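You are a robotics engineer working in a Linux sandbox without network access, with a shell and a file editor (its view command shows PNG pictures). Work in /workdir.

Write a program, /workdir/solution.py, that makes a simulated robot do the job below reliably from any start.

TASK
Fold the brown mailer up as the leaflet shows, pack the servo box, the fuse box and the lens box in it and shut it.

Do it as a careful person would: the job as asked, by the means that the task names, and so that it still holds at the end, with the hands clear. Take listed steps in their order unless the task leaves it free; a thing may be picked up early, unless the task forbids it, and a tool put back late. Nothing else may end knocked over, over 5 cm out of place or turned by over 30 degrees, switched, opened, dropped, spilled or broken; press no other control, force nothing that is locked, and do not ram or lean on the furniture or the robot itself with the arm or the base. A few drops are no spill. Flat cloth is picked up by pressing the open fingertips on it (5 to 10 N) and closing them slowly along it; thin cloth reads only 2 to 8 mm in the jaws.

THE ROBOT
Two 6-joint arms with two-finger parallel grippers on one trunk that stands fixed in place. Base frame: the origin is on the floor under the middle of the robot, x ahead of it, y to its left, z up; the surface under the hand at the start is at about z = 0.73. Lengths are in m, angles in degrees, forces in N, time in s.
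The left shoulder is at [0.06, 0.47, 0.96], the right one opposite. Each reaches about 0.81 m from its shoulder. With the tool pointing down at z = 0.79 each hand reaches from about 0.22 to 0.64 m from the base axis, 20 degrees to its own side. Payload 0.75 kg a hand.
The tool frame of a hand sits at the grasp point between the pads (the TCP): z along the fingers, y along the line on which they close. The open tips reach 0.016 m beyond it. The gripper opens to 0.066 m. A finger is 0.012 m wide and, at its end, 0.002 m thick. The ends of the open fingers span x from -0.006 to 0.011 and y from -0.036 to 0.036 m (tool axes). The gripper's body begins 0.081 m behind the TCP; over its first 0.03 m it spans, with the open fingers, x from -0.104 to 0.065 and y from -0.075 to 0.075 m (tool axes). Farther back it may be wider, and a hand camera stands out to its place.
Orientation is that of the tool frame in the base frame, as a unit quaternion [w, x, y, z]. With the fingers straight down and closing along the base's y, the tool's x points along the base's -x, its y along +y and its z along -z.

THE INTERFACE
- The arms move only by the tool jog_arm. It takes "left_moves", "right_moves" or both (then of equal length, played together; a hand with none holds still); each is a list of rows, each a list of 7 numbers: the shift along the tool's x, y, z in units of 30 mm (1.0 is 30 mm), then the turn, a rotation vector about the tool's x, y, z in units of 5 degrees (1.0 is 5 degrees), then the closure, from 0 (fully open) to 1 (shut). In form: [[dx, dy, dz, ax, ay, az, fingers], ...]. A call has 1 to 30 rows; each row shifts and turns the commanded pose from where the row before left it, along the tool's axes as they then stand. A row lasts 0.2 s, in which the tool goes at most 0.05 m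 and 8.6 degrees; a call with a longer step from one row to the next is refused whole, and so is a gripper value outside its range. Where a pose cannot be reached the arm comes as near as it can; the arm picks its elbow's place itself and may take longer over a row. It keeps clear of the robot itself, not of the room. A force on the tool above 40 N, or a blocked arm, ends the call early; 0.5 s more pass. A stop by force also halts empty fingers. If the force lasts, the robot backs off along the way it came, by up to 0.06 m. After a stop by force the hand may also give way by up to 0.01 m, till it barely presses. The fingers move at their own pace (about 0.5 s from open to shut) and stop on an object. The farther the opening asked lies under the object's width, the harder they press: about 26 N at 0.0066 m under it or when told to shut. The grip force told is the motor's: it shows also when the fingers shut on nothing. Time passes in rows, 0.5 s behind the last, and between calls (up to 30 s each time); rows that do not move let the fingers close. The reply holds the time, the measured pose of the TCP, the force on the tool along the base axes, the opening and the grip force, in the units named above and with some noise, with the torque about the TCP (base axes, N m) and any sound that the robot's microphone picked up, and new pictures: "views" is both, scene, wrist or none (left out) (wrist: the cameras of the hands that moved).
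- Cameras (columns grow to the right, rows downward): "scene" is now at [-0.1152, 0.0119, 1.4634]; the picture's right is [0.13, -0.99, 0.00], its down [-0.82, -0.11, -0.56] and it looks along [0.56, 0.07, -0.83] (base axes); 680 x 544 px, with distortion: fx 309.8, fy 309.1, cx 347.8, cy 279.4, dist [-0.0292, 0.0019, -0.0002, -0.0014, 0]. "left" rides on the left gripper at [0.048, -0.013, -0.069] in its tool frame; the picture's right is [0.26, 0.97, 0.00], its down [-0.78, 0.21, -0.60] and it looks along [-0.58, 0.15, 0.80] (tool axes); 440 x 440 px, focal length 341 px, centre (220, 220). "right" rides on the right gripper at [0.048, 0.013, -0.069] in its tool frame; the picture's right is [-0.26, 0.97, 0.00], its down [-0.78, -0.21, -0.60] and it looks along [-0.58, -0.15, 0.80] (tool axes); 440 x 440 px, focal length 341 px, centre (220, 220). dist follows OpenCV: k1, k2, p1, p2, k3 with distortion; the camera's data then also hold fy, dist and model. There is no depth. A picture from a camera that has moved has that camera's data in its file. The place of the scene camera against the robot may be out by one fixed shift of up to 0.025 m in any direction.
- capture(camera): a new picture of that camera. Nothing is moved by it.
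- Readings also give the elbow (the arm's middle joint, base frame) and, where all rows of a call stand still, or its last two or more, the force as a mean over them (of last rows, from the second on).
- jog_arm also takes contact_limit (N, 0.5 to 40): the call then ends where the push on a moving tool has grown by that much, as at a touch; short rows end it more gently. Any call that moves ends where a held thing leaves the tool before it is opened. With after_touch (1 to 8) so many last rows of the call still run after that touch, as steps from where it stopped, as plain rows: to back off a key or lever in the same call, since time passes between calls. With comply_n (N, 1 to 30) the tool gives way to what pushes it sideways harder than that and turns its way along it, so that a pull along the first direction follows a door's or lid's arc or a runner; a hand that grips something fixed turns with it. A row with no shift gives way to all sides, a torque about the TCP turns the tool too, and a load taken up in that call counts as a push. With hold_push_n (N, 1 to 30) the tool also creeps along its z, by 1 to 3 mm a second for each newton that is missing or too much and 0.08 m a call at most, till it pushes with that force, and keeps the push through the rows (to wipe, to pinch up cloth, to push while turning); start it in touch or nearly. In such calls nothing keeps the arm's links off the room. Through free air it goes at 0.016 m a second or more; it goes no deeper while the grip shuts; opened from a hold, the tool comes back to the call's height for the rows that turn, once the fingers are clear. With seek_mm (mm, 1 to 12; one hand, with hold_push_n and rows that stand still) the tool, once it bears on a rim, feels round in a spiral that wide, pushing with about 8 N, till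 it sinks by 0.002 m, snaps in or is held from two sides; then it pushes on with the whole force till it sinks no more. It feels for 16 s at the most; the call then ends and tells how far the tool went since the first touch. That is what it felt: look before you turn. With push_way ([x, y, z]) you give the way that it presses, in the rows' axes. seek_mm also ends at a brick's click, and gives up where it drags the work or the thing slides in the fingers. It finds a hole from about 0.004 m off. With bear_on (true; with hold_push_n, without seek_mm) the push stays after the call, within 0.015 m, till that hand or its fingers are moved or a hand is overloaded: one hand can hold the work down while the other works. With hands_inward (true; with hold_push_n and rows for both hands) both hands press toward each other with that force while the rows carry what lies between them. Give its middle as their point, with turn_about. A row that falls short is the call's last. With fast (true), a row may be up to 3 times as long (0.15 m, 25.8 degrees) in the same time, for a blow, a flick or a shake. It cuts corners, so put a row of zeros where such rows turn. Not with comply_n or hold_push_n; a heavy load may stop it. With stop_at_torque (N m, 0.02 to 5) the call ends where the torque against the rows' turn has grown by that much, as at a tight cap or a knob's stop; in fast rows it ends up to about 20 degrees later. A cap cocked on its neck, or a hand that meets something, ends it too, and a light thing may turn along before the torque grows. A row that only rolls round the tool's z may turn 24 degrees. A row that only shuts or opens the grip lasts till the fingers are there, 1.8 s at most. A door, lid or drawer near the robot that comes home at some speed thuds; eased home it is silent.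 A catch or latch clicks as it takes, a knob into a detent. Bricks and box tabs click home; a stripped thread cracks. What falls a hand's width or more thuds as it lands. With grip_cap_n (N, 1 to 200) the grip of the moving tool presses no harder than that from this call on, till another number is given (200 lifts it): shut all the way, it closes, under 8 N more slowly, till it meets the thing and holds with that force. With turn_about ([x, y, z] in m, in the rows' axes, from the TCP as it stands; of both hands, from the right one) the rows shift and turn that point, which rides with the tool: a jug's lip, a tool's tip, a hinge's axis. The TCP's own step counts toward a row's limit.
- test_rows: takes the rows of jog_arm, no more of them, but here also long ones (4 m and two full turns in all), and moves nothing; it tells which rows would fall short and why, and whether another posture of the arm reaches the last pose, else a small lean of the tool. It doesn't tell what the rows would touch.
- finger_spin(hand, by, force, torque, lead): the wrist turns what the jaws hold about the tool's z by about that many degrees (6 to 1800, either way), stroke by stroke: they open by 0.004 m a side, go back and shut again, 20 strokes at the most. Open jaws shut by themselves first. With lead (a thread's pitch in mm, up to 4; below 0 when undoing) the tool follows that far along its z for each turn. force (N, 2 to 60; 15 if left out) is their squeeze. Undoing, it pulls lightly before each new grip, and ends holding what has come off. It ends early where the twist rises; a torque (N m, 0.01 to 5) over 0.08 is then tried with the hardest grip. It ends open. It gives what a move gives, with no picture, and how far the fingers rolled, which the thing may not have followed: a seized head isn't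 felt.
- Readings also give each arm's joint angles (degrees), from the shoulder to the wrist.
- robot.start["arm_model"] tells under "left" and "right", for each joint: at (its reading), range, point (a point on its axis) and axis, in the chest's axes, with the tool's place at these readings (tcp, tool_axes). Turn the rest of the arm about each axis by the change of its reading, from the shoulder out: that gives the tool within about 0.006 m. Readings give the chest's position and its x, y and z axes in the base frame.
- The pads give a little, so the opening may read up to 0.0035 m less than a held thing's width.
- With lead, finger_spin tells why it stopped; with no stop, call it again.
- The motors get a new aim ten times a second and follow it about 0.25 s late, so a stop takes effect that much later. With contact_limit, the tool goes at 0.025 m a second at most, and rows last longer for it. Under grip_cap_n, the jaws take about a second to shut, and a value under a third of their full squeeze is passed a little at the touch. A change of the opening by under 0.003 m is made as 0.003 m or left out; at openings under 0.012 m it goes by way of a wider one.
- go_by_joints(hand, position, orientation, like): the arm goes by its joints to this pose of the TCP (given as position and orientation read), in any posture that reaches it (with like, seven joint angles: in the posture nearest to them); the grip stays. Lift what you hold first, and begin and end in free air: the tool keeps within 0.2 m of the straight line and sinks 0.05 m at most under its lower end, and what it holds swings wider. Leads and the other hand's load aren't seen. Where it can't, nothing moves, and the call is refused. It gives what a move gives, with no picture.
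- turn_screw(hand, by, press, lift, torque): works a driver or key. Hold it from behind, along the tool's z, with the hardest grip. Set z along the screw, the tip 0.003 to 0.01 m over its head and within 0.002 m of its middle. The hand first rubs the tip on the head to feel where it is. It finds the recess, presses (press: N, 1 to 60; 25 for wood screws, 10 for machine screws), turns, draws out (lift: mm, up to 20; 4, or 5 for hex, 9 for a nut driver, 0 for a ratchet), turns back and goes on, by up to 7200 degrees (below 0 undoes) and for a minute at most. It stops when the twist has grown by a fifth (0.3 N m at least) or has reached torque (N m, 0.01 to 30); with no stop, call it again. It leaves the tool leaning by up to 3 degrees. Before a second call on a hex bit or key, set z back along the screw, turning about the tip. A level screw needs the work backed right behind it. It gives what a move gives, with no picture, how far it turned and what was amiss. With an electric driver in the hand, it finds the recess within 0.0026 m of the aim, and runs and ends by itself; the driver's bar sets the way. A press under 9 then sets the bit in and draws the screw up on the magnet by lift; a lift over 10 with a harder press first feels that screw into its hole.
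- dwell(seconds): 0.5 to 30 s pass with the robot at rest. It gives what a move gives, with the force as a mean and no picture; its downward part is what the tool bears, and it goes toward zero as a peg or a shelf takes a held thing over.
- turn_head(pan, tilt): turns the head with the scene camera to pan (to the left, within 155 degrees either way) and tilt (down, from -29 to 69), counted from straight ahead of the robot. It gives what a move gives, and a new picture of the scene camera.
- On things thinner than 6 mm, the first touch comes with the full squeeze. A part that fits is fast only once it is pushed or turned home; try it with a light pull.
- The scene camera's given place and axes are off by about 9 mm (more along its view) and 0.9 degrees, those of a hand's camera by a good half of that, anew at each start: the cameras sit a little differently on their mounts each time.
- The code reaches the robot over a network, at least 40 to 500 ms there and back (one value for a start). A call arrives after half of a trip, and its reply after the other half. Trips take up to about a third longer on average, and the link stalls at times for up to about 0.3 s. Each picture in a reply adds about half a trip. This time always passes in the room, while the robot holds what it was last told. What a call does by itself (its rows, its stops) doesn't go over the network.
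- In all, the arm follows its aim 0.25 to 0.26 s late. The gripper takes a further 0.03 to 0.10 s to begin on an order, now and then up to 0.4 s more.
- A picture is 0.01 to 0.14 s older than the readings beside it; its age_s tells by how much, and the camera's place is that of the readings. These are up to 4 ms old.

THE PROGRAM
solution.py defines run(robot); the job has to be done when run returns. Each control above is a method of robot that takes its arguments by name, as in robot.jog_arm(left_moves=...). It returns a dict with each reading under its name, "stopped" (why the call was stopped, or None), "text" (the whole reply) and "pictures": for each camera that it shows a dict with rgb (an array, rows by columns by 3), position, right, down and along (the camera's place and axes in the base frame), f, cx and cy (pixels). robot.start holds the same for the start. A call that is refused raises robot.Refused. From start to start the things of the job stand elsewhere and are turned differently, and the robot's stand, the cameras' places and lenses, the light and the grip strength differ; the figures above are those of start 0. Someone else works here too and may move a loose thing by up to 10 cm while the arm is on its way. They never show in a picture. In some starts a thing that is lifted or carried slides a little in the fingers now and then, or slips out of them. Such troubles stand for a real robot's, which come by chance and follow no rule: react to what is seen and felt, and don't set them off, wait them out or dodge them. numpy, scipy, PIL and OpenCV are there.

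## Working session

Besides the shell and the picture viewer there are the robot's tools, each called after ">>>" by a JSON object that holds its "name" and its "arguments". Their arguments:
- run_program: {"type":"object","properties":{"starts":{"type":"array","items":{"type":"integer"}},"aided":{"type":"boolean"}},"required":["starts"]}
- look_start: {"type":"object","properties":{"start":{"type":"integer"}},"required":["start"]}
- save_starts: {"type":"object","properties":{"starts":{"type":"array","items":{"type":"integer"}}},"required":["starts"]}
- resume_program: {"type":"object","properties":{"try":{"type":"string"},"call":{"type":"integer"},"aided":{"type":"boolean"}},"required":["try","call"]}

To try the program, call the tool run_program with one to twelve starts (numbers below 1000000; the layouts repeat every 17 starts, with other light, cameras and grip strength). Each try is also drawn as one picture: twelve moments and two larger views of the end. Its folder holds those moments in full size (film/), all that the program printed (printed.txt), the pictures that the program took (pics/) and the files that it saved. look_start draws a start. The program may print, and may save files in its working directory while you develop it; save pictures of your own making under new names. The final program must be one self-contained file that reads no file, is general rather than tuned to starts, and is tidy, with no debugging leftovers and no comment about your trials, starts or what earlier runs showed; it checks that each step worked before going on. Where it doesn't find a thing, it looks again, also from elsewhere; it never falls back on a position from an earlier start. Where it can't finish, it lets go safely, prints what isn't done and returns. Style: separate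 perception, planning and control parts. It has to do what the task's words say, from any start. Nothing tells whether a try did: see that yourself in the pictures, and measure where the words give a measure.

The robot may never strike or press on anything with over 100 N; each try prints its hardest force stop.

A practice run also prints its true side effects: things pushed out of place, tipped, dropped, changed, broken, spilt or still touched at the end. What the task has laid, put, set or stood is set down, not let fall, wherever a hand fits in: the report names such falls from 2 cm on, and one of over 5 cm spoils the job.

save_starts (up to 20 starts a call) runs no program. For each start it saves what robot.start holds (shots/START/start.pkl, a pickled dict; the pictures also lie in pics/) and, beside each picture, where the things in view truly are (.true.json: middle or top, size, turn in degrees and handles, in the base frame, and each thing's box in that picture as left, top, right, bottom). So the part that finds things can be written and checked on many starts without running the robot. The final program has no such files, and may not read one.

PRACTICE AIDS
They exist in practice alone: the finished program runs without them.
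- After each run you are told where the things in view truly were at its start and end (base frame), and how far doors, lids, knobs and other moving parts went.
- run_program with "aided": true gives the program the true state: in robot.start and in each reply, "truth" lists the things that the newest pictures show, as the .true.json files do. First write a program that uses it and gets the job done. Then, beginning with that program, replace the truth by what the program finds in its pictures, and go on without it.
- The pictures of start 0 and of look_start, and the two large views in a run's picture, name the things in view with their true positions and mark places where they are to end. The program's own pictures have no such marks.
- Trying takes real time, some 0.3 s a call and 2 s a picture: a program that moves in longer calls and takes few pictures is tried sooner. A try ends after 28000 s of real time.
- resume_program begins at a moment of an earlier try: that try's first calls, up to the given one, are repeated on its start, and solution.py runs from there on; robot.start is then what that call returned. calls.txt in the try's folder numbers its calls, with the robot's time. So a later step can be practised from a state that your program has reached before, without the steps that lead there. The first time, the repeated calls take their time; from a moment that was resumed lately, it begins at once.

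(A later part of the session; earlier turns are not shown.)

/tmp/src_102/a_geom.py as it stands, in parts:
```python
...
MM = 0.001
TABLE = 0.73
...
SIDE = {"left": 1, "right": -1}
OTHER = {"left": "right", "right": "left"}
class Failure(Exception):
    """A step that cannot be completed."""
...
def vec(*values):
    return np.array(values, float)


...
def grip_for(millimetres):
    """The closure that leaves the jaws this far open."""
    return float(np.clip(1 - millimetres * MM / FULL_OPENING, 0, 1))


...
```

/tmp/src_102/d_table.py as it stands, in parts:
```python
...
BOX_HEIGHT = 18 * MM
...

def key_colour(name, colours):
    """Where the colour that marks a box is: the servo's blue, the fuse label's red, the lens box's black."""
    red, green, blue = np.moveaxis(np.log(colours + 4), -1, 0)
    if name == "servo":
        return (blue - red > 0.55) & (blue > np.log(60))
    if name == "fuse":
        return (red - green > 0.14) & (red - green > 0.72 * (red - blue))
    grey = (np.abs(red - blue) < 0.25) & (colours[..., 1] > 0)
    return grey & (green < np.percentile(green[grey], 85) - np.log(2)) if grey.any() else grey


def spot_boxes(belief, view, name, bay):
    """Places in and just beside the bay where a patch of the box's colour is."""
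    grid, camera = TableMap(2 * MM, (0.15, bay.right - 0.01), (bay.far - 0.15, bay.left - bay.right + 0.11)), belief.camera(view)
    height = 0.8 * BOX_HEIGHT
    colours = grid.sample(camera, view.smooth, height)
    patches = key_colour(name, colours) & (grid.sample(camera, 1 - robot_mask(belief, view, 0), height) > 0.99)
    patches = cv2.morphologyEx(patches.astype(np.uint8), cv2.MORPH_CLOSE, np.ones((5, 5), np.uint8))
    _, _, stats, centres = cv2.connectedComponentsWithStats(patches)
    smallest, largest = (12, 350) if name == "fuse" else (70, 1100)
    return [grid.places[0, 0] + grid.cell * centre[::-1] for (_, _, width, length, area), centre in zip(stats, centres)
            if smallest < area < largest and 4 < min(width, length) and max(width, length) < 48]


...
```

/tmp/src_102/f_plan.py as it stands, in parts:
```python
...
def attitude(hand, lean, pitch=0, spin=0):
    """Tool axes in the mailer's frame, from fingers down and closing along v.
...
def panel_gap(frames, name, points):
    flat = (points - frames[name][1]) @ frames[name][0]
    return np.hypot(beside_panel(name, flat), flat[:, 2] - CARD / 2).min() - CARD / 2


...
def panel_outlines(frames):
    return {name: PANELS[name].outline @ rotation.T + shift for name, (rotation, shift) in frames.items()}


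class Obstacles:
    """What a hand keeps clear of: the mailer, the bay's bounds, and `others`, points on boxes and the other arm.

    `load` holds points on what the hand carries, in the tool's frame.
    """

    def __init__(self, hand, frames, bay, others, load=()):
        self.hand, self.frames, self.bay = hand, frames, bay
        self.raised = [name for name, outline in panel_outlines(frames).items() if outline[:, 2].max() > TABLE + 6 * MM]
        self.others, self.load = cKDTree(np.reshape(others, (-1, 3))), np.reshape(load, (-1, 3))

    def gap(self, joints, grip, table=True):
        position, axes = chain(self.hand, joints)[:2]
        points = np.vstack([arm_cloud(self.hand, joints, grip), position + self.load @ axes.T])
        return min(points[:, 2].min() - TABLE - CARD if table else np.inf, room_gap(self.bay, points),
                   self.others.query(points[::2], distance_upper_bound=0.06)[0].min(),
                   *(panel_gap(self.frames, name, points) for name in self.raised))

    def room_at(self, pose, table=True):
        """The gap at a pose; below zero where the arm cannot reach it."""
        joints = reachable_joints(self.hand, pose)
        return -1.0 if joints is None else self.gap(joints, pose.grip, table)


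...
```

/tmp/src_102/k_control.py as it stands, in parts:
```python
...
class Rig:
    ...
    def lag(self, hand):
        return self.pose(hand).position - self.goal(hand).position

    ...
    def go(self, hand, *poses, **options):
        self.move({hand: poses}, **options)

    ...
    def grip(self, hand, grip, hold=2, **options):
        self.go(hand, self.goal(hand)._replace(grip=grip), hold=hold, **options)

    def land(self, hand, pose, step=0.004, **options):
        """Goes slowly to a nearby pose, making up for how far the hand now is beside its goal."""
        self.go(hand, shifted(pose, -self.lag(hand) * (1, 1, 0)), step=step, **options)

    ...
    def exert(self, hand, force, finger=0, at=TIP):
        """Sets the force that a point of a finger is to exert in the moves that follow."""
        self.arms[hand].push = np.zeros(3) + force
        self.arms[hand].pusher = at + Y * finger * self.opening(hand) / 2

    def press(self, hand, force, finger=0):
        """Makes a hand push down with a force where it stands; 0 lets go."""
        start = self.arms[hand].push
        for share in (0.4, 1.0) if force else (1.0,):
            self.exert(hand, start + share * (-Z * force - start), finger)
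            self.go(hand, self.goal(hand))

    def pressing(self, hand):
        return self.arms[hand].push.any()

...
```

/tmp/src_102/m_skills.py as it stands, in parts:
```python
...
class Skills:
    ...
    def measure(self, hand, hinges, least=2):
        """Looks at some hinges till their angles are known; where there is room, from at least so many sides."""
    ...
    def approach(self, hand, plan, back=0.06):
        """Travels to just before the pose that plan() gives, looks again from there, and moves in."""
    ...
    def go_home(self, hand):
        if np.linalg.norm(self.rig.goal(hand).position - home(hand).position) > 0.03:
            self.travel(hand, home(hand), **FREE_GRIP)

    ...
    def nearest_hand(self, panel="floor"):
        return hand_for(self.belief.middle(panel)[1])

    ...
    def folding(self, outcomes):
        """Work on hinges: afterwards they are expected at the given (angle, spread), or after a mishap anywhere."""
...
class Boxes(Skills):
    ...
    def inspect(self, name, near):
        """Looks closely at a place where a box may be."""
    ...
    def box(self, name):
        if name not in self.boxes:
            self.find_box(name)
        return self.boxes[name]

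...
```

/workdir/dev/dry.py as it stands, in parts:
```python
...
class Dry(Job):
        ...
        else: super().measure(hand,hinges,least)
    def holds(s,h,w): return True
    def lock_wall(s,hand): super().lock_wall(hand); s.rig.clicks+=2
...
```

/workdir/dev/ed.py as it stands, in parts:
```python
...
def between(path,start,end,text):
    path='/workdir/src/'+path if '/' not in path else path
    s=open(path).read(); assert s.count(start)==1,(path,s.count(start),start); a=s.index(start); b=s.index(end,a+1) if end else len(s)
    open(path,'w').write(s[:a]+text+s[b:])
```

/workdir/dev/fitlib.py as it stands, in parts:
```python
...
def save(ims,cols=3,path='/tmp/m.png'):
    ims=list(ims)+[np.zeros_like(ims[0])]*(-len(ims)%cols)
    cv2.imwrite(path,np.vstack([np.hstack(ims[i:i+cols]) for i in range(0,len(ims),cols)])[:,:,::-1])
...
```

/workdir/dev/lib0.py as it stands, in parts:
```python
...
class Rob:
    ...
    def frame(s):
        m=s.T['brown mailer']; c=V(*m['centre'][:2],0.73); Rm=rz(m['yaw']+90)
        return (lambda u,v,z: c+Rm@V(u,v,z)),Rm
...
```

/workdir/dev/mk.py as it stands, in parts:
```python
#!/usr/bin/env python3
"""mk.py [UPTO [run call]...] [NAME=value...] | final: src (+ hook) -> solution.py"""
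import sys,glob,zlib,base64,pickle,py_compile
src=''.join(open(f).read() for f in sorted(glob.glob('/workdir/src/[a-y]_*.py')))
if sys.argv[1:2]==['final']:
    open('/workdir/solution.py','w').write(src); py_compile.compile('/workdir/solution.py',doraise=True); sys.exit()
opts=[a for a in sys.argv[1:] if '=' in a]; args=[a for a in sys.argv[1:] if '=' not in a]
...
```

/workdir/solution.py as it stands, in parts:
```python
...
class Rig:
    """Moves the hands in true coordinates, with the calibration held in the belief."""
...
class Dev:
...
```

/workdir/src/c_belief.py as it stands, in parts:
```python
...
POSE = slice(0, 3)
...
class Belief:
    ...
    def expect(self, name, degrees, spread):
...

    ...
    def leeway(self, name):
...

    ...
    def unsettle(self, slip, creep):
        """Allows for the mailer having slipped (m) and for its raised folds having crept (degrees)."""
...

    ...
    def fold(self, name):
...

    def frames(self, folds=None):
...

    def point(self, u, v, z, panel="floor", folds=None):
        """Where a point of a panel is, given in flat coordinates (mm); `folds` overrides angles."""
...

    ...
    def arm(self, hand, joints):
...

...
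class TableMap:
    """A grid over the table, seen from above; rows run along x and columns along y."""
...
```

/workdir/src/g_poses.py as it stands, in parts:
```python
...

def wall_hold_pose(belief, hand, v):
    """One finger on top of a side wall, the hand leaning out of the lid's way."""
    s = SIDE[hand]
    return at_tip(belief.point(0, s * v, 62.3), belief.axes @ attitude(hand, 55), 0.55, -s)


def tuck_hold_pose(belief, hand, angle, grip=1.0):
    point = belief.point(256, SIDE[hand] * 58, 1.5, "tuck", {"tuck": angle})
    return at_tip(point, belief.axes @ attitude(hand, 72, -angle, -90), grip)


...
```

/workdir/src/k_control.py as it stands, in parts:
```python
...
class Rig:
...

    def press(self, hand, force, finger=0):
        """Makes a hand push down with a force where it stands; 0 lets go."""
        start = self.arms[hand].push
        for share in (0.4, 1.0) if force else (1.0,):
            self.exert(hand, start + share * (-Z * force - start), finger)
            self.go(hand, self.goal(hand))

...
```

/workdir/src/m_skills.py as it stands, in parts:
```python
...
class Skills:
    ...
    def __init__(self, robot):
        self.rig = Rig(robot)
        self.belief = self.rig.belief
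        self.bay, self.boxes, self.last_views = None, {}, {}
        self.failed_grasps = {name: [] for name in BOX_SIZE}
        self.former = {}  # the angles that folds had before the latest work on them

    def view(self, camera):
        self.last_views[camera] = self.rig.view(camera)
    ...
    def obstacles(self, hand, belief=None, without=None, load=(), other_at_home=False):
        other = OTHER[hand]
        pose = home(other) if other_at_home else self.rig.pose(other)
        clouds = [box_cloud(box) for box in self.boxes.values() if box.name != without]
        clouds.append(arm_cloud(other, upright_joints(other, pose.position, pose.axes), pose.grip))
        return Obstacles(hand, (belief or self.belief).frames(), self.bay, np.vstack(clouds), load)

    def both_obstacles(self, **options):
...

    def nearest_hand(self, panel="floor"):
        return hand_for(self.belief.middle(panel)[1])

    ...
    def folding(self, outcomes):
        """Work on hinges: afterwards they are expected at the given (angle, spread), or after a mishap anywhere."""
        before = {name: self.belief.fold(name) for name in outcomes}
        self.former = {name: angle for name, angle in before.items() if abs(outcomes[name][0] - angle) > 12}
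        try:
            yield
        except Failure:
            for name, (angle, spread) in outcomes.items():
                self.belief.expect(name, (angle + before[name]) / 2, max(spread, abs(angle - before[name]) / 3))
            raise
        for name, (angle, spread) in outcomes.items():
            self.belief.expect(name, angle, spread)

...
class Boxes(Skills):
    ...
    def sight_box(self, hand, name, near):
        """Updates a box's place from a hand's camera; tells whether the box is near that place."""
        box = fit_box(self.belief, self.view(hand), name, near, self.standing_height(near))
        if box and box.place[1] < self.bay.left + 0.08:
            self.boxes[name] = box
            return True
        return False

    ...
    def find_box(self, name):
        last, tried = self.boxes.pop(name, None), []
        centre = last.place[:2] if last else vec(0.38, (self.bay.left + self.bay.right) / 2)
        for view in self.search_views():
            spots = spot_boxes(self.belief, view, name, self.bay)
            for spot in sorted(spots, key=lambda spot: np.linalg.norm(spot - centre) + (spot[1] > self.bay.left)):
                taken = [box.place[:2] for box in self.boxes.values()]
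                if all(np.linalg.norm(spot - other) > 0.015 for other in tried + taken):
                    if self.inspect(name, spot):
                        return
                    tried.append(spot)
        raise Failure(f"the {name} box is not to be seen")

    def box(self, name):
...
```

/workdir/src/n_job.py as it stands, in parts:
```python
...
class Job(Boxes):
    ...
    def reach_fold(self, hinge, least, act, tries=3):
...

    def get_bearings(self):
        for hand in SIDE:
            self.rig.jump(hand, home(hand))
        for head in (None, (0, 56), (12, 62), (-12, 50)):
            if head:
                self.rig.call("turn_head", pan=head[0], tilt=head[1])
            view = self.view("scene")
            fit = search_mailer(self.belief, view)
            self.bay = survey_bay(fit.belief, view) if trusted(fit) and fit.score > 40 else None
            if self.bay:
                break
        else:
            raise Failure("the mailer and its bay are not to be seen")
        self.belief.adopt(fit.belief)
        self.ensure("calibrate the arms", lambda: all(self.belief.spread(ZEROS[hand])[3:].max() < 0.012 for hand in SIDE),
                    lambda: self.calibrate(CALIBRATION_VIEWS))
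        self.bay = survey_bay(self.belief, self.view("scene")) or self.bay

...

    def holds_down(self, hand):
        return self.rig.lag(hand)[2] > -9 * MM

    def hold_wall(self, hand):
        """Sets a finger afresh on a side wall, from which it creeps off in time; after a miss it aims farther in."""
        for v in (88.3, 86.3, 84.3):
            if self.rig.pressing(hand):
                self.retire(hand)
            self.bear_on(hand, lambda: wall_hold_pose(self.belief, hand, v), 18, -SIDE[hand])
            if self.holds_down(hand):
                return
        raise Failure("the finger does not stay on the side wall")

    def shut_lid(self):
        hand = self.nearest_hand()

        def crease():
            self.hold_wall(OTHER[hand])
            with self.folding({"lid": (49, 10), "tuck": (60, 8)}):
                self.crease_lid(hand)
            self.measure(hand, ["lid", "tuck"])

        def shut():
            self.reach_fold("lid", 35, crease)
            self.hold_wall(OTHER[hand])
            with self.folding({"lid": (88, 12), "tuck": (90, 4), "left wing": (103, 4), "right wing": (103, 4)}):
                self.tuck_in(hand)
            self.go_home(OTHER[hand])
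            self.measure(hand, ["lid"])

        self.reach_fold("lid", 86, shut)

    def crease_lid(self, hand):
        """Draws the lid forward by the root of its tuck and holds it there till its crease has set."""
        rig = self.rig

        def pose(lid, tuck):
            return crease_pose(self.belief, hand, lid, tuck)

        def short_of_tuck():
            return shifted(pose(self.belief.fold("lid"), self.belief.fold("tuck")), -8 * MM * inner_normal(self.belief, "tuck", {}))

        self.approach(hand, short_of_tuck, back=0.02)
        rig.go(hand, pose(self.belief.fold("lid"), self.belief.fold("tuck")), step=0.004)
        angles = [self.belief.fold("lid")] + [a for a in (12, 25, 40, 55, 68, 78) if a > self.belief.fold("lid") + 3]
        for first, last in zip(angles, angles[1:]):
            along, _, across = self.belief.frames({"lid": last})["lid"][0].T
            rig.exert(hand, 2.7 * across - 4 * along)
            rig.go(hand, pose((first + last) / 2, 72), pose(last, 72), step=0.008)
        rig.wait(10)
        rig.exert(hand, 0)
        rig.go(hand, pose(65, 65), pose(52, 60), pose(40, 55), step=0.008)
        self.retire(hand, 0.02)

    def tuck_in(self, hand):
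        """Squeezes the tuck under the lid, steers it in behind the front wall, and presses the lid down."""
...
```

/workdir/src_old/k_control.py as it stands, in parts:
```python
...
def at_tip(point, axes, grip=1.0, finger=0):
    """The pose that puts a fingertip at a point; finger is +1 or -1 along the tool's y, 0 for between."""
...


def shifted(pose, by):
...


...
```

```bash
cd /workdir; cp -r src /tmp/src_105; dev/E <<'X'
sub('d_table.py','''def key_colour(name, colours):''','''def box_range(bay):
    """The corners (x, y) of the part of the table on which the boxes may stand: the bay and a strip beside it."""
    return vec(bay.far - 0.43, bay.right + 0.01), vec(bay.far, bay.left + 0.1)


def key_colour(name, colours):''')
sub('d_table.py','''    """Places in and just beside the bay where a patch of the box's colour is."""
    grid, camera = TableMap(2 * MM, (0.15, bay.right - 0.01), (bay.far - 0.15, bay.left - bay.right + 0.11)), belief.camera(view)
    height = 0.8 * BOX_HEIGHT
''','''    """Places on the table where a patch of the box's colour is."""
    low, high = box_range(bay)
    grid, camera, height = TableMap(2 * MM, low, high - low), belief.camera(view), 0.8 * BOX_HEIGHT
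''')
sub('m_skills.py','''        if box and box.place[1] < self.bay.left + 0.08:
''','''        low, high = box_range(self.bay)
        if box and np.all((low < box.place[:2]) & (box.place[:2] < high - 0.02)):
''')
sub('m_skills.py','''        last, tried = self.boxes.pop(name, None), []
''','''        """Searches the table for a box; the place where it has just been missed comes last."""
        last = self.boxes.pop(name, None)
        tried = [last.place[:2]] if last else []
''')
sub('m_skills.py','''        raise Failure(f"the {name} box is not to be seen")
''','''        if not (last and self.inspect(name, last.place)):
            raise Failure(f"the {name} box is not to be seen")
''')
sub('f_plan.py','''    """What a hand keeps clear of: the mailer, the bay's bounds, and `others`, points on boxes and the other arm.

    `load` holds points on what the hand carries, in the tool's frame.
    """

    def __init__(self, hand, frames, bay, others, load=()):
        self.hand, self.frames, self.bay = hand, frames, bay
        self.raised = [name for name, outline in panel_outlines(frames).items() if outline[:, 2].max() > TABLE + 6 * MM]
''','''    """What a hand keeps clear of: the mailer, the bay's bounds, and `others`, points on boxes and the other arm.

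    `shapes` holds the panels' frames for each shape that the mailer may have,
    `load` points on what the hand carries, in the tool's frame.
    """

    def __init__(self, hand, shapes, bay, others, load=()):
        self.hand, self.bay = hand, bay
        self.raised = [(frames, name) for frames in shapes for name, outline in panel_outlines(frames).items()
                       if outline[:, 2].max() > TABLE + 6 * MM]
''')
sub('f_plan.py','''*(panel_gap(self.frames, name, points) for name in self.raised))''','''*(panel_gap(frames, name, points) for frames, name in self.raised))''')
sub('m_skills.py','''        return Obstacles(hand, (belief or self.belief).frames(), self.bay, np.vstack(clouds), load)
''','''        shapes = [(belief or self.belief).frames(folds) for folds in ({}, *self.extremes)]
        return Obstacles(hand, shapes, self.bay, np.vstack(clouds), load)
''')
sub('m_skills.py','''before the latest work on them
''','''before the latest work on them
        self.extremes = []  # the least and the greatest angles that folds may have after a mishap
''')
between('m_skills.py','''        for hand in SIDE:
            hinges = [name for name in doubtful if''','''    def nearest_hand(''','''        self.extremes = [{name: max(0, before.fold(name) + k * before.leeway(name)) for name in doubtful} for k in (-1.5, 1.5)]
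        for hand in SIDE:
            hinges = [name for name in doubtful if self.nearest_hand(name) == hand]
            if hinges:
                with contextlib.suppress(Failure):
                    self.measure(hand, hinges)
                self.go_home(hand)
        self.extremes = []

''')
sub('m_skills.py','''        before = {name: self.belief.fold(name) for name in outcomes}
''','''        before, last_reply = {name: self.belief.fold(name) for name in outcomes}, self.rig.reply
''')
sub('m_skills.py','''            for name, (angle, spread) in outcomes.items():
                self.belief.expect(name, (angle + before[name]) / 2, max(spread, abs(angle - before[name]) / 3))
''','''            if self.rig.reply is not last_reply:
                for name, (angle, spread) in outcomes.items():
                    self.belief.expect(name, (angle + before[name]) / 2, max(spread, abs(angle - before[name]) / 3))
''')
between('g_poses.py','def wall_hold_pose(','def tuck_hold_pose(','''def wall_hold_pose(belief, hand, opening):
    """The jaws astride a side wall's upper outer edge, the hand leaning out of the lid's way."""
    return at_tip(belief.point(0, SIDE[hand] * 90, 59), belief.axes @ attitude(hand, 55), grip_for(opening))


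''')
between('n_job.py','    def holds_down(','    def crease_lid(','''    def holds_down(self, hand):
        return self.rig.pressing(hand) and self.rig.lag(hand)[2] > -9 * MM

    def hold_wall(self, hand):
        """Bears on a side wall's top with one finger; the other lies against its outside and keeps it from slipping in."""
        rig, s = self.rig, SIDE[hand]
        if not self.holds_down(hand):
            outward = s * self.belief.axes @ Y
            self.approach(hand, lambda: shifted(wall_hold_pose(self.belief, hand, 24), 6 * MM * outward))
            rig.land(hand, wall_hold_pose(self.belief, hand, 24))
            rig.grip(hand, grip_for(9), hold=3)
            self.belief.x[POSE] -= 2 * MM * outward
            self.belief.unsettle(2 * MM, 0)
            rig.press(hand, 18, -s, aside=-2 * outward)
        if not self.holds_down(hand):
            raise Failure("the finger does not stay on the side wall")

    def shut_lid(self):
        def crease(hand):
            self.hold_wall(OTHER[hand])
            with self.folding({"lid": (49, 10), "tuck": (60, 8)}):
                self.crease_lid(hand)
            self.measure(hand, ["lid", "tuck"])

        def shut():
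            hand = self.nearest_hand()
            self.reach_fold("lid", 35, lambda: crease(hand))
            self.hold_wall(OTHER[hand])
            with self.folding({"lid": (88, 12), "tuck": (90, 4), "left wing": (103, 4), "right wing": (103, 4)}):
                self.tuck_in(hand)
            self.go_home(OTHER[hand])
            self.measure(hand, ["lid"])

        self.reach_fold("lid", 86, shut, tries=4)

''')
sub('k_control.py','''    def press(self, hand, force, finger=0):
        """Makes a hand push down with a force where it stands; 0 lets go."""
        start = self.arms[hand].push
        for share in (0.4, 1.0) if force else (1.0,):
            self.exert(hand, start + share * (-Z * force - start), finger)
''','''    def press(self, hand, force, finger=0, aside=0):
        """Makes a hand push down with a force, and sideways with another, where it stands; 0 lets go."""
        start = self.arms[hand].push
        for share in (0.4, 1.0) if force else (1.0,):
            self.exert(hand, start + share * (aside - Z * force - start), finger)
''')
X
diff -r /tmp/src_105 src | head -30; grep -n -A14 'def frames' src/c_belief.py; grep -n -A12 'class TableMap' src/*.py; grep -n 'POSE *=' src/*.py; grep -n 'Obstacles(' dev/*.py | head
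```

```text
diff -r /tmp/src_105/d_table.py src/d_table.py
27a28,32
> def box_range(bay):
>     """The corners (x, y) of the part of the table on which the boxes may stand: the bay and a strip beside it."""
>     return vec(bay.far - 0.43, bay.right + 0.01), vec(bay.far, bay.left + 0.1)
> 
> 
40,42c45,47
<     """Places in and just beside the bay where a patch of the box's colour is."""
<     grid, camera = TableMap(2 * MM, (0.15, bay.right - 0.01), (bay.far - 0.15, bay.left - bay.right + 0.11)), belief.camera(view)
<     height = 0.8 * BOX_HEIGHT
---
>     """Places on the table where a patch of the box's colour is."""
>     low, high = box_range(bay)
>     grid, camera, height = TableMap(2 * MM, low, high - low), belief.camera(view), 0.8 * BOX_HEIGHT
diff -r /tmp/src_105/f_plan.py src/f_plan.py
122c122,123
<     `load` holds points on what the hand carries, in the tool's frame.
---
>     `shapes` holds the panels' frames for each shape that the mailer may have,
>     `load` points on what the hand carries, in the tool's frame.
125,127c126,129
<     def __init__(self, hand, frames, bay, others, load=()):
<         self.hand, self.frames, self.bay = hand, frames, bay
<         self.raised = [name for name, outline in panel_outlines(frames).items() if outline[:, 2].max() > TABLE + 6 * MM]
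---
>     def __init__(self, hand, shapes, bay, others, load=()):
>         self.hand, self.bay = hand, bay
>         self.raised = [(frames, name) for frames in shapes for name, outline in panel_outlines(frames).items()
>                        if outline[:, 2].max() > TABLE + 6 * MM]
155:    def frames(self, folds=None):
156-        angles = {name: self.x[k] for name, k in FOLD.items()}
157-        angles.update({name: np.radians(angle) for name, angle in (folds or {}).items()})
158-        return panel_frames(self.origin, self.axes, angles)
159-
160-    def point(self, u, v, z, panel="floor", folds=None):
161-        """Where a point of a panel is, given in flat coordinates (mm); `folds` overrides angles."""
162-        rotation, shift = self.frames(folds)[panel]
163-        return rotation @ vec(u, v, z) * MM + shift
164-
165-    def middle(self, panel):
166-        return self.point(*PANELS[panel].outline.mean(0) / MM, panel)
167-
168-    def arm(self, hand, joints):
169-        tool, axes, pivots, directions = chain(hand, joints + self.x[ZEROS[hand]])
src/c_belief.py:238:class TableMap:
src/c_belief.py-239-    """A grid over the table, seen from above; rows run along x and columns along y."""
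src/c_belief.py-240-
src/c_belief.py-241-    def __init__(self, cell, corner=(0.05, -0.5), size=(0.75, 1.2)):
src/c_belief.py-242-        self.cell = cell
src/c_belief.py-243-        rows, columns = np.mgrid[0:int(size[0] / cell), 0:int(size[1] / cell)]
src/c_belief.py-244-        self.places = vec(*corner) + cell * np.stack([rows, columns], -1)
src/c_belief.py-245-        self.xs, self.ys = self.places[:, 0, 0], self.places[0, :, 1]
src/c_belief.py-246-
src/c_belief.py-247-    def points(self, height):
src/c_belief.py-248-        return np.dstack([self.places, np.full(self.places.shape[:2], TABLE + height)])
src/c_belief.py-249-
src/c_belief.py-250-    def sample(self, camera, image, height):
src/c_belief.py:65:POSE = slice(0, 3)
dev/x8.py:6:    route = plan_route(Obstacles(b.frames(), np.vstack(others), load), hand, rig.goal(hand), goal, places)
```

```bash
cd /workdir; dev/E <<'X'
sub('n_job.py','''self.belief.x[POSE] -= 2 * MM * outward
''','''self.belief.x[:2] -= 2 * MM * outward[:2]
''')
sub('m_skills.py','''                with contextlib.suppress(Failure):
                    self.measure(hand, hinges)
                self.go_home(hand)
''','''                with contextlib.suppress(Failure):
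                    self.measure(hand, hinges)
                with contextlib.suppress(Failure):
                    self.go_home(hand)
''')
X
sed -i 's/^    def holds(s,h,w): return True/    def holds(s,h,w): return True\n    def holds_down(s,h): return s.rig.pressing(h)/' dev/dry.py; sed -n 60,120p dev/dry.py | cut -c1-220; nproc; for s in 1 2 3 11; do (timeout 500 python3 dev/dry.py -q 99 $s 2>&1 | tail -4 > /tmp/dry_$s.txt) & done; wait; tail /tmp/dry_{1,2,3,11}.txt
```

```text
    def holds(s,h,w): return True
    def holds_down(s,h): return s.rig.pressing(h)
    def lock_wall(s,hand): super().lock_wall(hand); s.rig.clicks+=2
    def transfer(s,name,grasp,target,inside=False):
        print(f'   {"pack" if inside else "PARK"} {name} {tuple(grasp)} {s.boxes[name].place[:2].round(3)} -> {target.place[:2].round(3)} {target.yaw%180:.0f}')
        old=s.pick; 
        def pick(n,g):
            ok=old(n,g); s.true[name]=target; return ok
        s.pick=pick
        try: super().transfer(name,grasp,target,inside)
        finally: del s.pick
def main(start,upto=99):
    r=Fake(start); j=Dry(r); j.setup(start,Bay(*BAYS[start],[])); t=time.time(); print('start',start,np.round(j.bay[:3],3),j.lead)
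    for name,step in j.steps()[:upto]:
        try: step()
        except Failure as f: print('  FAILED',name,f); break
    print(f'  calls {r.n} sim {r.t:.0f}s cpu {time.time()-t:.0f}s')
if __name__=='__main__':
    BAYS.update(pickle.load(open('/workdir/dev/bays.pkl','rb')))
    upto=int(sys.argv[1])
    for s in sys.argv[2:]: main(int(s),upto)
2
==> /tmp/dry_1.txt <==
   pack fuse ('left', 1, 26) [0.395 0.26 ] -> [ 0.406 -0.003] 90
   PARK lens ('left', 2, 26) [0.242 0.288] -> [0.25  0.267] 135
   pack lens ('left', 3, 10) [0.25  0.267] -> [ 0.361 -0.003] 90
  calls 539 sim 1254s cpu 79s

==> /tmp/dry_2.txt <==
   pack fuse ('left', 3, 26) [0.4   0.267] -> [ 0.406 -0.003] 90
   pack lens ('left', 1, 0) [0.275 0.242] -> [ 0.361 -0.003] 90
While trying to pack the lens box: the lens box does not go down into its place.
  calls 561 sim 1309s cpu 87s

==> /tmp/dry_3.txt <==
   pack servo ('right', 0, 18) [ 0.313 -0.234] -> [ 0.386 -0.012] 0
   pack fuse ('left', 1, 26) [0.292 0.298] -> [0.406 0.045] 90
   pack lens ('left', 1, 0) [0.475 0.292] -> [0.361 0.045] 90
  calls 540 sim 1262s cpu 91s

==> /tmp/dry_11.txt <==
   pack servo ('right', 2, 18) [ 0.488 -0.146] -> [0.386 0.035] 0
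   pack fuse ('left', 1, 26) [0.284 0.432] -> [0.406 0.092] 90
   pack lens ('left', 1, 0) [0.463 0.411] -> [0.361 0.092] 90
  calls 526 sim 1233s cpu 86s
```

```bash
cd /workdir; python3 dev/mk.py 99 105_start52 743 105_start113 737 105_start51 731 105_start121 778 RETRIES=8 'Job.hold_wall=(lambda f: lambda s,h: (f(s,h), s.rig.call("capture",camera=h)))(Job.hold_wall)'
```

```text
resume 105_start52 call 743 t 1641.0
resume 105_start113 call 737 t 1966.4
resume 105_start51 call 731 t 1643.4
resume 105_start121 call 778 t 1919.6
```

>>> {"name": "resume_program", "arguments": {"try": "105_start52", "call": 743, "aided": true}}

```text
start 52: the program ran to its end; ended at 1806 s after 68 calls; force stops 0; side effects: none; picture: runs/106_start52/film.png
truly, at the start (base frame, m): brown mailer middle [0.271, 0.008, 0.731], turned -80.0 degrees; servo box middle [0.427, -0.268, 0.739], turned 32.0 degrees; brown mailer inside top [0.275, 0.009, 0.733], turned -80.0 degrees; fuse box middle [0.395, 0.26, 0.739], turned 176.0 degrees; lens box middle [0.242, 0.288, 0.739], turned 130.0 degrees; brown mailer right back ear middle [0.373, -0.091, 0.731], turned to 0.0 degrees (shut 90.0, open 0.0); brown mailer right outer wall middle [0.291, -0.113, 0.731], turned to -0.0 degrees (shut 90.0, open 0.0); brown mailer right wall top middle [0.297, -0.146, 0.731], turned to 0.0 degrees (shut 90.0, open 0.0); brown mailer back wall middle [0.356, 0.022, 0.731], turned to -0.0 degrees (shut 90.0, open 0.0); brown mailer right inner wall middle [0.302, -0.178, 0.731], turned to 0.0 degrees (shut 90.0, open 0.0); brown mailer right lid wing middle [0.457, -0.066, 0.731], turned to 0.0 degrees (shut 90.0, open 0.0); brown mailer right front ear middle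 [0.206, -0.119, 0.731], turned to -0.0 degrees (shut 90.0, open 0.0); brown mailer left back ear middle [0.335, 0.135, 0.731], turned to 0.0 degrees (shut 90.0, open 0.0); brown mailer lid middle [0.439, 0.036, 0.731], turned to -0.0 degrees (shut 90.0, open 0.0); brown mailer left lid wing middle [0.423, 0.139, 0.731], turned to 0.0 degrees (shut 90.0, open 0.0); measuring glass middle [0.355, 0.38, 0.763], turned -70.0 degrees
truly, at the end (base frame, m): servo box middle [0.381, -0.069, 0.742], turned -179.0 degrees; brown mailer inside top [0.379, -0.032, 0.733], turned -90.0 degrees; fuse box middle [0.4, -0.008, 0.742], turned 88.0 degrees; lens box middle [0.358, -0.008, 0.742], turned 90.0 degrees; measuring glass middle [0.355, 0.38, 0.763], turned -70.0 degrees; hopper cover middle [0.25, 0.445, 0.742], turned -90.0 degrees; clamp knob middle [0.23, 0.565, 0.741], turned -90.0 degrees; swing arm middle [0.309, 0.562, 0.741], turned -96.0 degrees; glass cradle middle [0.46, 0.385, 0.742], turned -90.0 degrees; stand base middle [0.44, 0.555, 0.741], turned -90.0 degrees; brown mailer right wall top middle [0.375, -0.122, 0.791], turned to 88.7 degrees (shut 90.0, open 0.0); brown mailer right outer wall middle [0.375, -0.126, 0.761], turned to 89.5 degrees (shut 90.0, open 0.0); brown mailer right inner wall middle [0.375, -0.119, 0.762], turned to 90.6 degrees (shut 90.0, open 0.0); stopper rod middle [0.358, 0.74, 0.806], turned -90.0 degrees; brown mailer left wall top middle [0.376, 0.058, 0.79], turned to 93.4 degrees (shut 90.0, open 0.0); brown mailer left outer wall middle [0.376, 0.061, 0.761], turned to 89.5 degrees (shut 90.0, open 0.0)
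truly, parts that move: brown mailer right back ear turns from 90 (shut) to 0 (open) degrees: 0 at the start, -1.2 to 155.1 on the way, 89.5 at the end; brown mailer right outer wall turns from 90 (shut) to 0 (open) degrees: -0 at the start, -0.3 to 92.2 on the way, 89.5 at the end; brown mailer right wall top turns from 90 (shut) to 0 (open) degrees: 0 at the start, -0.6 to 98.1 on the way, 88.7 at the end; brown mailer back wall turns from 90 (shut) to 0 (open) degrees: -0 at the start, -0.1 to 137.3 on the way, 90.9 at the end; brown mailer right inner wall turns from 90 (shut) to 0 (open) degrees: 0 at the start, 0 to 110.4 on the way, 90.6 at the end; brown mailer right lid wing turns from 90 (shut) to 0 (open) degrees: 0 at the start, -23.6 to 172 on the way, 102.8 at the end; brown mailer right front ear turns from 90 (shut) to 0 (open) degrees: -0 at the start, -2.3 to 158.3 on the way, 89.5 at the end; brown mailer left back ear turns from 90 (shut) to 0 (open) degrees: 0 at the start, -3.9 to 157 on the way, 89.5 at the end
DONE
```

```bash
cd /workdir; d=$(ls -d runs/106*); cut -c1-135 $d/log.txt | head -90; ls $d/pics | grep png | tr '\n' ' '
```

```text
== 743 t=1641 STEP shut the lid M374,-30,-1 f=90 b=90 t=59 lbe=90 lw=103 lo=90 lt=93 li=86 rfe=90 rw=103 rt=89
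== 743 t=1641 fold the lid part M374,-30,-1 f=90 b=90 t=59 lbe=90 lw=103 lo=90 lt=93 li=86 rfe=90 rw=103 rt=89
== 743 t=1641 fold the lid part M374,-30,-1 f=90 b=90 t=59 lbe=90 lw=103 lo=90 lt=93 li=86 rfe=90 rw=103 rt=89
#744 hold_wall/approach/travel l:-94,161,63 e-91,8,-44 F1,-1,2 w24.0/0 | M374,-30,-1 f=90 b=90 t=59 lbe=90 lw=103 lo=90 lt=93 li=86 rfe
#745 hold_wall/approach/travel l:-0,145,111 e-0,-0,-2 F-0,1,2 w24.0/0 | M374,-30,-1 b=90 t=59 lbe=90 lw=103 lo=90 lt=93 li=86 rw=103 rt
#747 LOOK crease/hold_wall/approach left 1.0s dP7.5,2.7,0.7 t=55~1(59)! 
#748 crease/hold_wall/approach l:-2,94,58 e-2,-2,-1 F-4,4,3 w24.0/0 | M374,-30,-1 f=90 b=90 t=59 lw=103 lo=90 lt=93 li=86 rw=103 rt=89 
#749 crease/hold_wall/land l:1,92,57 e-2,-1,-2 F-4,2,3 w24.0/0 | M374,-30,-1 f=90 b=90 t=59 lw=103 lo=90 lt=93 li=86 rw=103 rt=89 ri=90
#750 crease/hold_wall/grip l:1,91,58 e-1,-2,-1 F-3,2,4 w8.0/0 | M374,-32,-1 f=90 b=90 t=59 lw=103 lo=90 lt=93 li=86 rw=103 rt=89 ri=90
#751 crease/hold_wall/press l:2,93,56 e-0,-1,-3 F3,-1,10 w9.3/5 | M374,-33,-1 f=90 b=90 t=59 lw=103 lo=90 lt=93 li=86 rw=103 rt=89 ri=9
#752 crease/hold_wall/press l:2,93,55 e-0,-2,-3 F0,1,23 w11.0/10 | M374,-33,-1 f=90 b=90 t=59 lw=103 lo=90 lt=93 li=86 rw=103 rt=89 ri=
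#754 crease_lid/approach/travel r:56,18,227 e1,-0,1 F-7,-7,-1 w4.0/0 | M374,-33,-1 f=90 b=90 t=59 lw=103 lo=90 lt=93 li=86 rw=103 rt=89
#756 LOOK crease/crease_lid/approach right 1.3s dP9.5,0.8,0.2 t=56~1(59)! 
#757 crease/crease_lid/approach r:54,28,190 e-2,-2,-0 F1,1,2 w4.0/0 | M374,-33,-1 f=90 b=90 t=59 lw=103 lo=90 lt=93 li=86 rw=103 rt=89 
#758 shut/crease/crease_lid r:50,28,183 e-1,-2,-0 F8,7,-1 w4.0/0 | M374,-33,-1 f=90 b=90 t=59 lw=103 lo=90 lt=93 li=86 rw=103 rt=89 ri=
#759 shut/crease/crease_lid r:16,28,171 e-8,-1,-4 F8,6,2 w3.9/0 | M374,-33,-1 f=90 b=91 l=15 t=66 lw=103 lo=90 lt=93 li=86 rw=103 rt=89
#760 shut/crease/crease_lid r:-5,27,161 e-4,-3,-2 F6,6,0 w3.9/0 | M374,-33,-1 f=90 b=91 l=26 t=66 lw=103 lo=90 lt=93 li=86 rw=103 rt=89
#761 shut/crease/crease_lid r:-26,26,143 e-1,-4,-1 F1,2,5 w3.9/0 | M374,-33,-1 f=90 b=91 l=38 t=73 lw=103 lo=90 lt=93 li=86 rw=103 rt=8
#762 shut/crease/crease_lid r:-45,26,118 e-1,-4,-2 F-2,1,7 w3.9/0 | M374,-33,-1 f=90 b=91 l=54 t=73 lw=103 lo=90 lt=93 li=86 rw=103 rt=
#763 shut/crease/crease_lid r:-56,26,94 e-1,-4,-2 F-3,1,5 w3.9/0 | M374,-33,-1 f=90 b=90 l=68 t=71 lw=103 lo=90 lt=93 li=86 rw=103 rt=8
#764 shut/crease/crease_lid r:-59,27,75 e1,-3,-1 F-6,-7,5 w3.9/0 | M374,-33,-1 f=90 b=89 l=79 t=71 lw=103 lo=90 lt=93 li=86 rw=103 rt=8
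#765 crease/crease_lid/wait | M375,-33,-1 f=90 b=89 l=80 t=70 lw=103 lo=90 lt=93 li=86 rw=103 rt=89 ri=90
#766 shut/crease/crease_lid r:-25,28,152 e0,-2,3 F-0,1,-4 w4.0/0 | M375,-33,-1 f=90 b=90 l=49 t=59 lw=103 lo=90 lt=93 li=86 rw=103 rt=8
#767 crease/crease_lid/retire r:-30,18,187 e0,-3,1 F5,6,-2 w4.0/0 | M375,-33,-1 f=90 b=90 l=49 t=59 lw=103 lo=90 lt=93 li=86 rw=103 rt=
#768 measure/visit_vantage/travel r:-9,27,181 e-1,1,4 F-2,-3,0 w65.5/0 | M375,-33,-1 f=90 b=90 l=49 t=59 lw=103 lo=90 lt=93 li=86 rw=10
#770 LOOK shut/crease/measure right 4.9s dP7.8,2.1,0.2 
#771 measure/visit_vantage/travel r:20,-5,171 e0,-1,1 F-0,1,2 w65.5/0 | M375,-33,-1 f=90 b=90 l=49 t=59 lw=103 lo=90 lt=93 li=86 rw=103
#773 LOOK shut/crease/measure right 6.8s dP7.6,2.2,0.2 
#775 tuck_in/approach/travel r:-24,19,178 e3,-11,7 F-7,-7,-1 w57.5/0 | M375,-33,-1 f=90 b=90 l=49 t=59 lw=103 lo=90 lt=93 li=86 rw=103 
#776 tuck_in/approach/travel r:-24,24,168 e-1,-2,-0 F2,1,3 w57.5/0 | M375,-33,-1 f=90 b=90 l=49 t=59 lw=103 lo=90 lt=93 li=86 rw=103 rt
#778 LOOK shut/tuck_in/approach right 1.4s dP8.0,2.3,0.5 
#779 shut/tuck_in/approach r:-30,27,129 e-3,-3,-0 F-1,-1,2 w57.5/0 | M375,-33,-1 f=90 b=90 l=49 t=59 lw=103 lo=90 lt=93 li=86 ro=90 rt=
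#780 shut/tuck_in r:-28,27,116 e0,-3,0 F7,9,-2 w54.6/0 | M375,-33,-1 f=90 b=90 l=53 t=60 lw=103 lo=90 lt=93 li=86 ro=90 rt=89 ri=91
#781 shut/tuck_in r:-29,27,110 e-0,-2,-1 F6,8,0 w51.9/0 | M375,-33,-1 f=90 b=90 l=55 t=70 lw=103 lo=90 lt=93 li=86 ro=90 rt=89 ri=91
#782 shut/tuck_in r:-28,27,107 e0,-2,-1 F4,8,0 w49.3/1 | M375,-33,-1 f=90 b=90 l=56 t=81 lw=103 lo=90 lt=93 li=86 ro=90 rt=89 ri=91
#783 shut/tuck_in r:-26,28,106 e1,-2,1 F2,6,-1 w44.2/1 | M375,-33,-1 f=90 b=89 l=56 t=92 lw=103 lo=90 lt=93 li=86 ro=90 rt=89 ri=91
#784 shut/tuck_in r:-25,28,104 e0,-2,1 F0,5,-1 w41.6/2 | M375,-33,-1 f=90 b=88 l=58 t=99 lw=103 lo=90 lt=93 li=86 ro=90 rt=89 ri=91
#785 shut/tuck_in r:-24,28,103 e-0,-2,1 F0,6,1 w39.2/2 | M375,-33,-1 f=90 b=88 l=59 t=106 lw=103 lo=90 lt=93 li=86 ro=90 rt=89 ri=91
#786 shut/tuck_in r:-26,28,99 e-0,-2,3 F1,6,1 w39.0/1 | M375,-33,-1 f=90 b=88 l=62 t=106 lw=103 lo=90 lt=93 li=86 ro=90 rt=89 ri=91
#787 shut/tuck_in r:-29,28,91 e-1,-2,-0 F-2,0,4 w36.5/1 | M375,-33,-1 f=90 b=88 l=66 t=108 lw=103 lo=90 lt=93 li=86 ro=90 rt=89 ri=91
#788 shut/tuck_in r:-31,28,84 e-0,-2,-2 F-2,1,4 w39.8/1 | M375,-33,-1 f=90 b=88 l=71 t=105 lw=103 lo=90 lt=93 li=86 ro=90 rt=89 ri=91
#789 shut/tuck_in r:-33,28,79 e-0,-2,-1 F-2,0,4 w39.8/1 | M375,-33,-1 f=90 b=88 l=74 t=102 lw=103 lo=90 lt=93 li=86 ro=90 rt=89 ri=91
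#790 shut/tuck_in r:-43,26,80 e-1,-3,-3 F-4,-7,2 w51.8/0 | M375,-33,-1 f=90 b=89 l=74 t=100 lw=103 lo=90 lt=93 li=86 ro=90 rt=89 ri=91
   near r:t=0
#791 shut/tuck_in r:-48,27,57 e-1,-3,-0 F1,1,4 w51.8/0 | M375,-33,-1 f=90 b=90 l=89 t=90 lw=103 lo=90 lt=93 li=86 ro=90 rt=89 ri=91
   near r:t=0
#792 shut/tuck_in/press r:-50,25,53 e-3,-5,-5 F-1,-4,4 w52.0/0 | M375,-33,-1 f=90 b=91 l=92 t=88 lw=103 lo=90 lt=93 li=86 ro=90 rt=89 r
   near r:t=0
#793 shut/tuck_in/press r:-50,25,53 e-3,-5,-5 F-1,-5,6 w52.2/1 | M375,-33,-1 f=90 b=91 l=92 t=88 lw=103 lo=90 lt=93 li=86 ro=90 rt=89 r
#794 shut/tuck_in/wait | M375,-33,-1 f=90 b=91 l=92 t=88 lw=103 lo=90 lt=93 li=86 ro=90 rt=89 ri=91
#795 shut/tuck_in/retire r:-62,17,136 e-3,-0,1 F4,8,-2 w51.8/0 | M375,-33,-1 f=90 b=91 l=92 t=88 lw=103 lo=90 lt=93 li=86 ro=90 rt=89 r
#796 go_home/travel/retire l:2,145,109 e1,-0,-5 F4,-3,-5 w8.0/0 | M375,-32,0 f=90 b=91 l=92 t=88 lw=103 lo=90 lt=93 li=86 ro=90 rt=89 r
#797 shut/go_home/travel l:-118,429,211 e-1,-1,-1 F4,-2,2 w66.0/0 | M375,-32,0 f=90 b=91 l=92 t=88 lw=103 lo=90 lt=93 li=86 ro=90 rt=89
#798 measure/visit_vantage/travel r:6,-147,135 e-1,-1,1 F0,1,1 w65.8/0 | M375,-32,0 f=90 b=91 l=92 t=88 lw=103 lt=93 ro=90 rt=89 ri=91
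#800 LOOK shut/measure right 5.4s dP7.7,2.0,0.1 t=91~4(88)! lw=103~4 rw=102~4 missed ['f']
#801 measure/visit_vantage/travel r:49,-22,108 e-2,-1,0 F-8,-9,0 w65.8/0 | M375,-32,0 f=90 b=91 l=92 t=88 lw=103 lo=90 lt=93 li=86 rw=1
#803 LOOK shut/measure right 7.7s dP6.2,1.3,0.4 t=90~4 lw=103~4 rw=103~4 missed ['f']
== 803 t=1781 END M375,-32,0 f=90 b=91 l=92 t=88 lw=103 lo=90 lt=93 li=86 rw=103 ro=90 rt=89 ri=91
#804 grip r:51,-21,108 e-1,0,0 F-5,-6,1 w65.8/0 | M375,-32,0 f=90 b=91 l=92 t=88 lw=103 lo=90 lt=93 li=86 rw=103 ro=90 rt=89 ri=91
#805  r:52,-21,122 e-0,0,2 F2,1,-4 w65.8/0 | M375,-32,0 f=90 b=91 l=92 t=88 lw=103 lo=90 lt=93 li=86 rw=103 ro=90 rt=89 ri=91
#806 back_out r:52,-20,182 e-0,1,1 F2,3,-3 w65.8/0 | M375,-32,0 f=90 b=91 l=92 t=88 lw=103 lo=90 lt=93 li=86 rw=103 ro=90 rt=89 ri=91
#807 travel r:-2,-259,252 e111,112,39 F7,4,1 w65.8/0 | M375,-32,0 b=91 l=92 rw=103 ro=90 rt=89 ri=91
#808 travel r:-115,-372,216 e-1,-3,3 F4,2,1 w65.8/0 | M375,-32,0 lt=93 rw=103 ro=90 rt=89 ri=91
#809 jump | M375,-32,0 lt=93 rw=103 ro=90 rt=89 ri=91
#810 travel l:-114,433,211 e-3,2,-2 F1,-0,-0 w66.0/0 | M375,-32,0 lt=93 rw=103 ro=90 rt=89 ri=91
#811 jump | M375,-32,0 lt=93 rw=103 ro=90 rt=89 ri=91
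RESULT DONE t=1806 cpu=37 M375,-32,0 lt=93 rw=103 ro=90 rt=89 ri=91
806_scene.png 807_left.png 813_left.png 815_scene.png 816_right.png 829_scene.png 830_right.png 832_scene.png 833_right.png 834_left.png 837_scene.png 838_right.png 859_scene.png 860_right.png 862_scene.png 863_right.png 
```

```bash
cd /workdir; python3 -c "
from PIL import Image
d='runs/106_start52/pics/'
ims=[Image.open(d+n).convert('RGB').crop((80,130,400,400)).resize((640,540)) for n in ('813_left.png','834_left.png')]
m=Image.new('RGB',(1280,540))
m.paste(ims[0],(0,0)); m.paste(ims[1],(640,0)); m.save('/tmp/a.png')"
```

```text
(no output)
```

View /tmp/a.png

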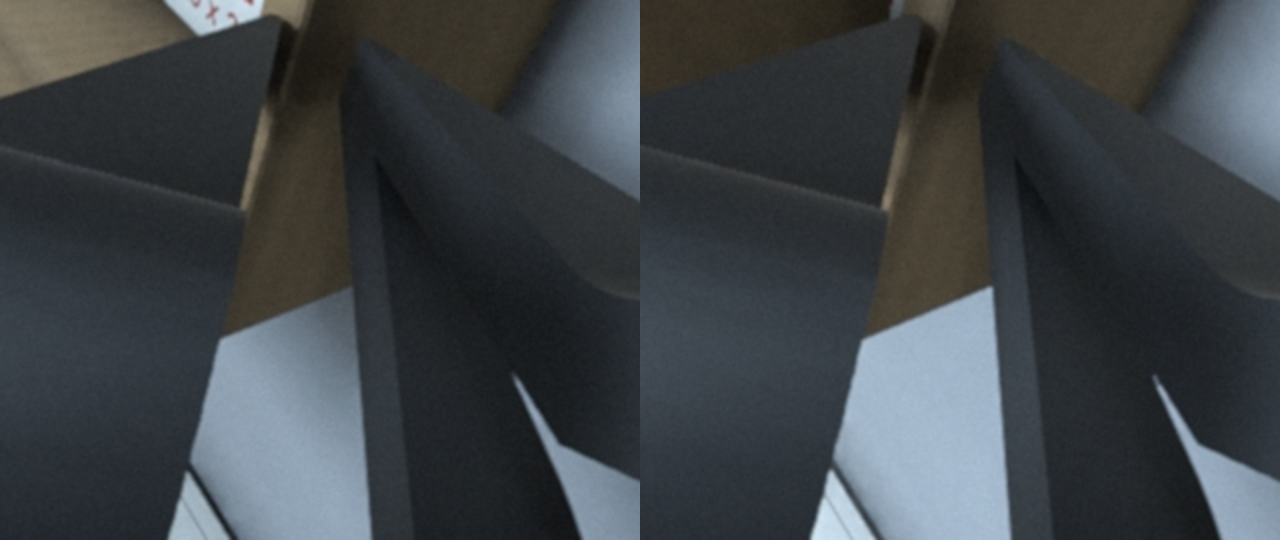

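```bash
cd /workdir; cat > /tmp/inject.py <<'X'

_go = Rig.go
Dev.count = {}
def faulty_go(self, hand, *poses, **kw):
    name = sys._getframe(1).f_code.co_name
    Dev.count[name] = Dev.count.get(name, 0) + 1
    if Dev.count[name] in FAULTS.get(name, ()): raise Failure('INJECTED in ' + name)
    return _go(self, hand, *poses, **kw)
Rig.go = faulty_go
X
python3 dev/mk.py 99 105_start52 743 RETRIES=8 'FAULTS={"crease_lid":(6,),"tuck_in":(6,17)}'; cat /tmp/inject.py >> solution.py
```

```text
resume 105_start52 call 743 t 1641.0
```

>>> {"name": "resume_program", "arguments": {"try": "105_start52", "call": 743, "aided": true}}

```text
start 52: the program ran to its end; ended at 2065 s after 178 calls; force stops 0; side effects: none; picture: runs/107_start52/film.png
truly, at the start (base frame, m): brown mailer middle [0.271, 0.008, 0.731], turned -80.0 degrees; servo box middle [0.427, -0.268, 0.739], turned 32.0 degrees; brown mailer inside top [0.275, 0.009, 0.733], turned -80.0 degrees; fuse box middle [0.395, 0.26, 0.739], turned 176.0 degrees; lens box middle [0.242, 0.288, 0.739], turned 130.0 degrees; brown mailer right back ear middle [0.373, -0.091, 0.731], turned to 0.0 degrees (shut 90.0, open 0.0); brown mailer right outer wall middle [0.291, -0.113, 0.731], turned to -0.0 degrees (shut 90.0, open 0.0); brown mailer right wall top middle [0.297, -0.146, 0.731], turned to 0.0 degrees (shut 90.0, open 0.0); brown mailer back wall middle [0.356, 0.022, 0.731], turned to -0.0 degrees (shut 90.0, open 0.0); brown mailer right inner wall middle [0.302, -0.178, 0.731], turned to 0.0 degrees (shut 90.0, open 0.0); brown mailer right lid wing middle [0.457, -0.066, 0.731], turned to 0.0 degrees (shut 90.0, open 0.0); brown mailer right front ear middle [0.206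, -0.119, 0.731], turned to -0.0 degrees (shut 90.0, open 0.0); brown mailer left back ear middle [0.335, 0.135, 0.731], turned to 0.0 degrees (shut 90.0, open 0.0); brown mailer lid middle [0.439, 0.036, 0.731], turned to -0.0 degrees (shut 90.0, open 0.0); brown mailer left lid wing middle [0.423, 0.139, 0.731], turned to 0.0 degrees (shut 90.0, open 0.0); measuring glass middle [0.355, 0.38, 0.763], turned -70.0 degrees
truly, at the end (base frame, m): measuring glass middle [0.355, 0.38, 0.763], turned -70.0 degrees; hopper cover middle [0.25, 0.445, 0.742], turned -90.0 degrees; clamp knob middle [0.23, 0.565, 0.741], turned -90.0 degrees; swing arm middle [0.309, 0.562, 0.741], turned -96.0 degrees; glass cradle middle [0.46, 0.385, 0.742], turned -90.0 degrees; stand base middle [0.44, 0.555, 0.741], turned -90.0 degrees; brown mailer right wall top middle [0.375, -0.132, 0.791], turned to 88.5 degrees (shut 90.0, open 0.0); brown mailer right outer wall middle [0.375, -0.136, 0.761], turned to 89.5 degrees (shut 90.0, open 0.0); brown mailer right inner wall middle [0.375, -0.129, 0.762], turned to 90.8 degrees (shut 90.0, open 0.0); stopper rod middle [0.358, 0.74, 0.806], turned -90.0 degrees; brown mailer left wall top middle [0.373, 0.048, 0.79], turned to 93.4 degrees (shut 90.0, open 0.0); brown mailer lid middle [0.374, -0.042, 0.788], turned to 91.5 degrees (shut 90.0, open 0.0); brown mailer front wall middle [0.317, -0.043, 0.761], turned to 89.4 degrees (shut 90.0, open 0.0); bean hopper middle [0.43, 0.74, 0.778], turned -90.0 degrees; brown mailer left outer wall middle [0.373, 0.051, 0.761], turned to 89.6 degrees (shut 90.0, open 0.0); brown mailer left inner wall middle [0.373, 0.044, 0.761], turned to 85.9 degrees (shut 90.0, open 0.0)
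truly, parts that move: brown mailer right back ear turns from 90 (shut) to 0 (open) degrees: 0 at the start, 0 to 89.5 on the way, 89.5 at the end; brown mailer right outer wall turns from 90 (shut) to 0 (open) degrees: -0 at the start, -0 to 89.5 on the way, 89.5 at the end; brown mailer right wall top turns from 90 (shut) to 0 (open) degrees: 0 at the start, 0 to 88.8 on the way, 88.5 at the end; brown mailer back wall turns from 90 (shut) to 0 (open) degrees: -0 at the start, -0 to 91.3 on the way, 91 at the end; brown mailer right inner wall turns from 90 (shut) to 0 (open) degrees: 0 at the start, 0 to 90.8 on the way, 90.8 at the end; brown mailer right lid wing turns from 90 (shut) to 0 (open) degrees: 0 at the start, 0 to 103 on the way, 102.6 at the end; brown mailer right front ear turns from 90 (shut) to 0 (open) degrees: -0 at the start, -0 to -0 on the way, -0 at the end; brown mailer left back ear turns from 90 (shut) to 0 (open) degrees: 0 at the start, 0 to 0 on the way, 0 at the end
DONE
```

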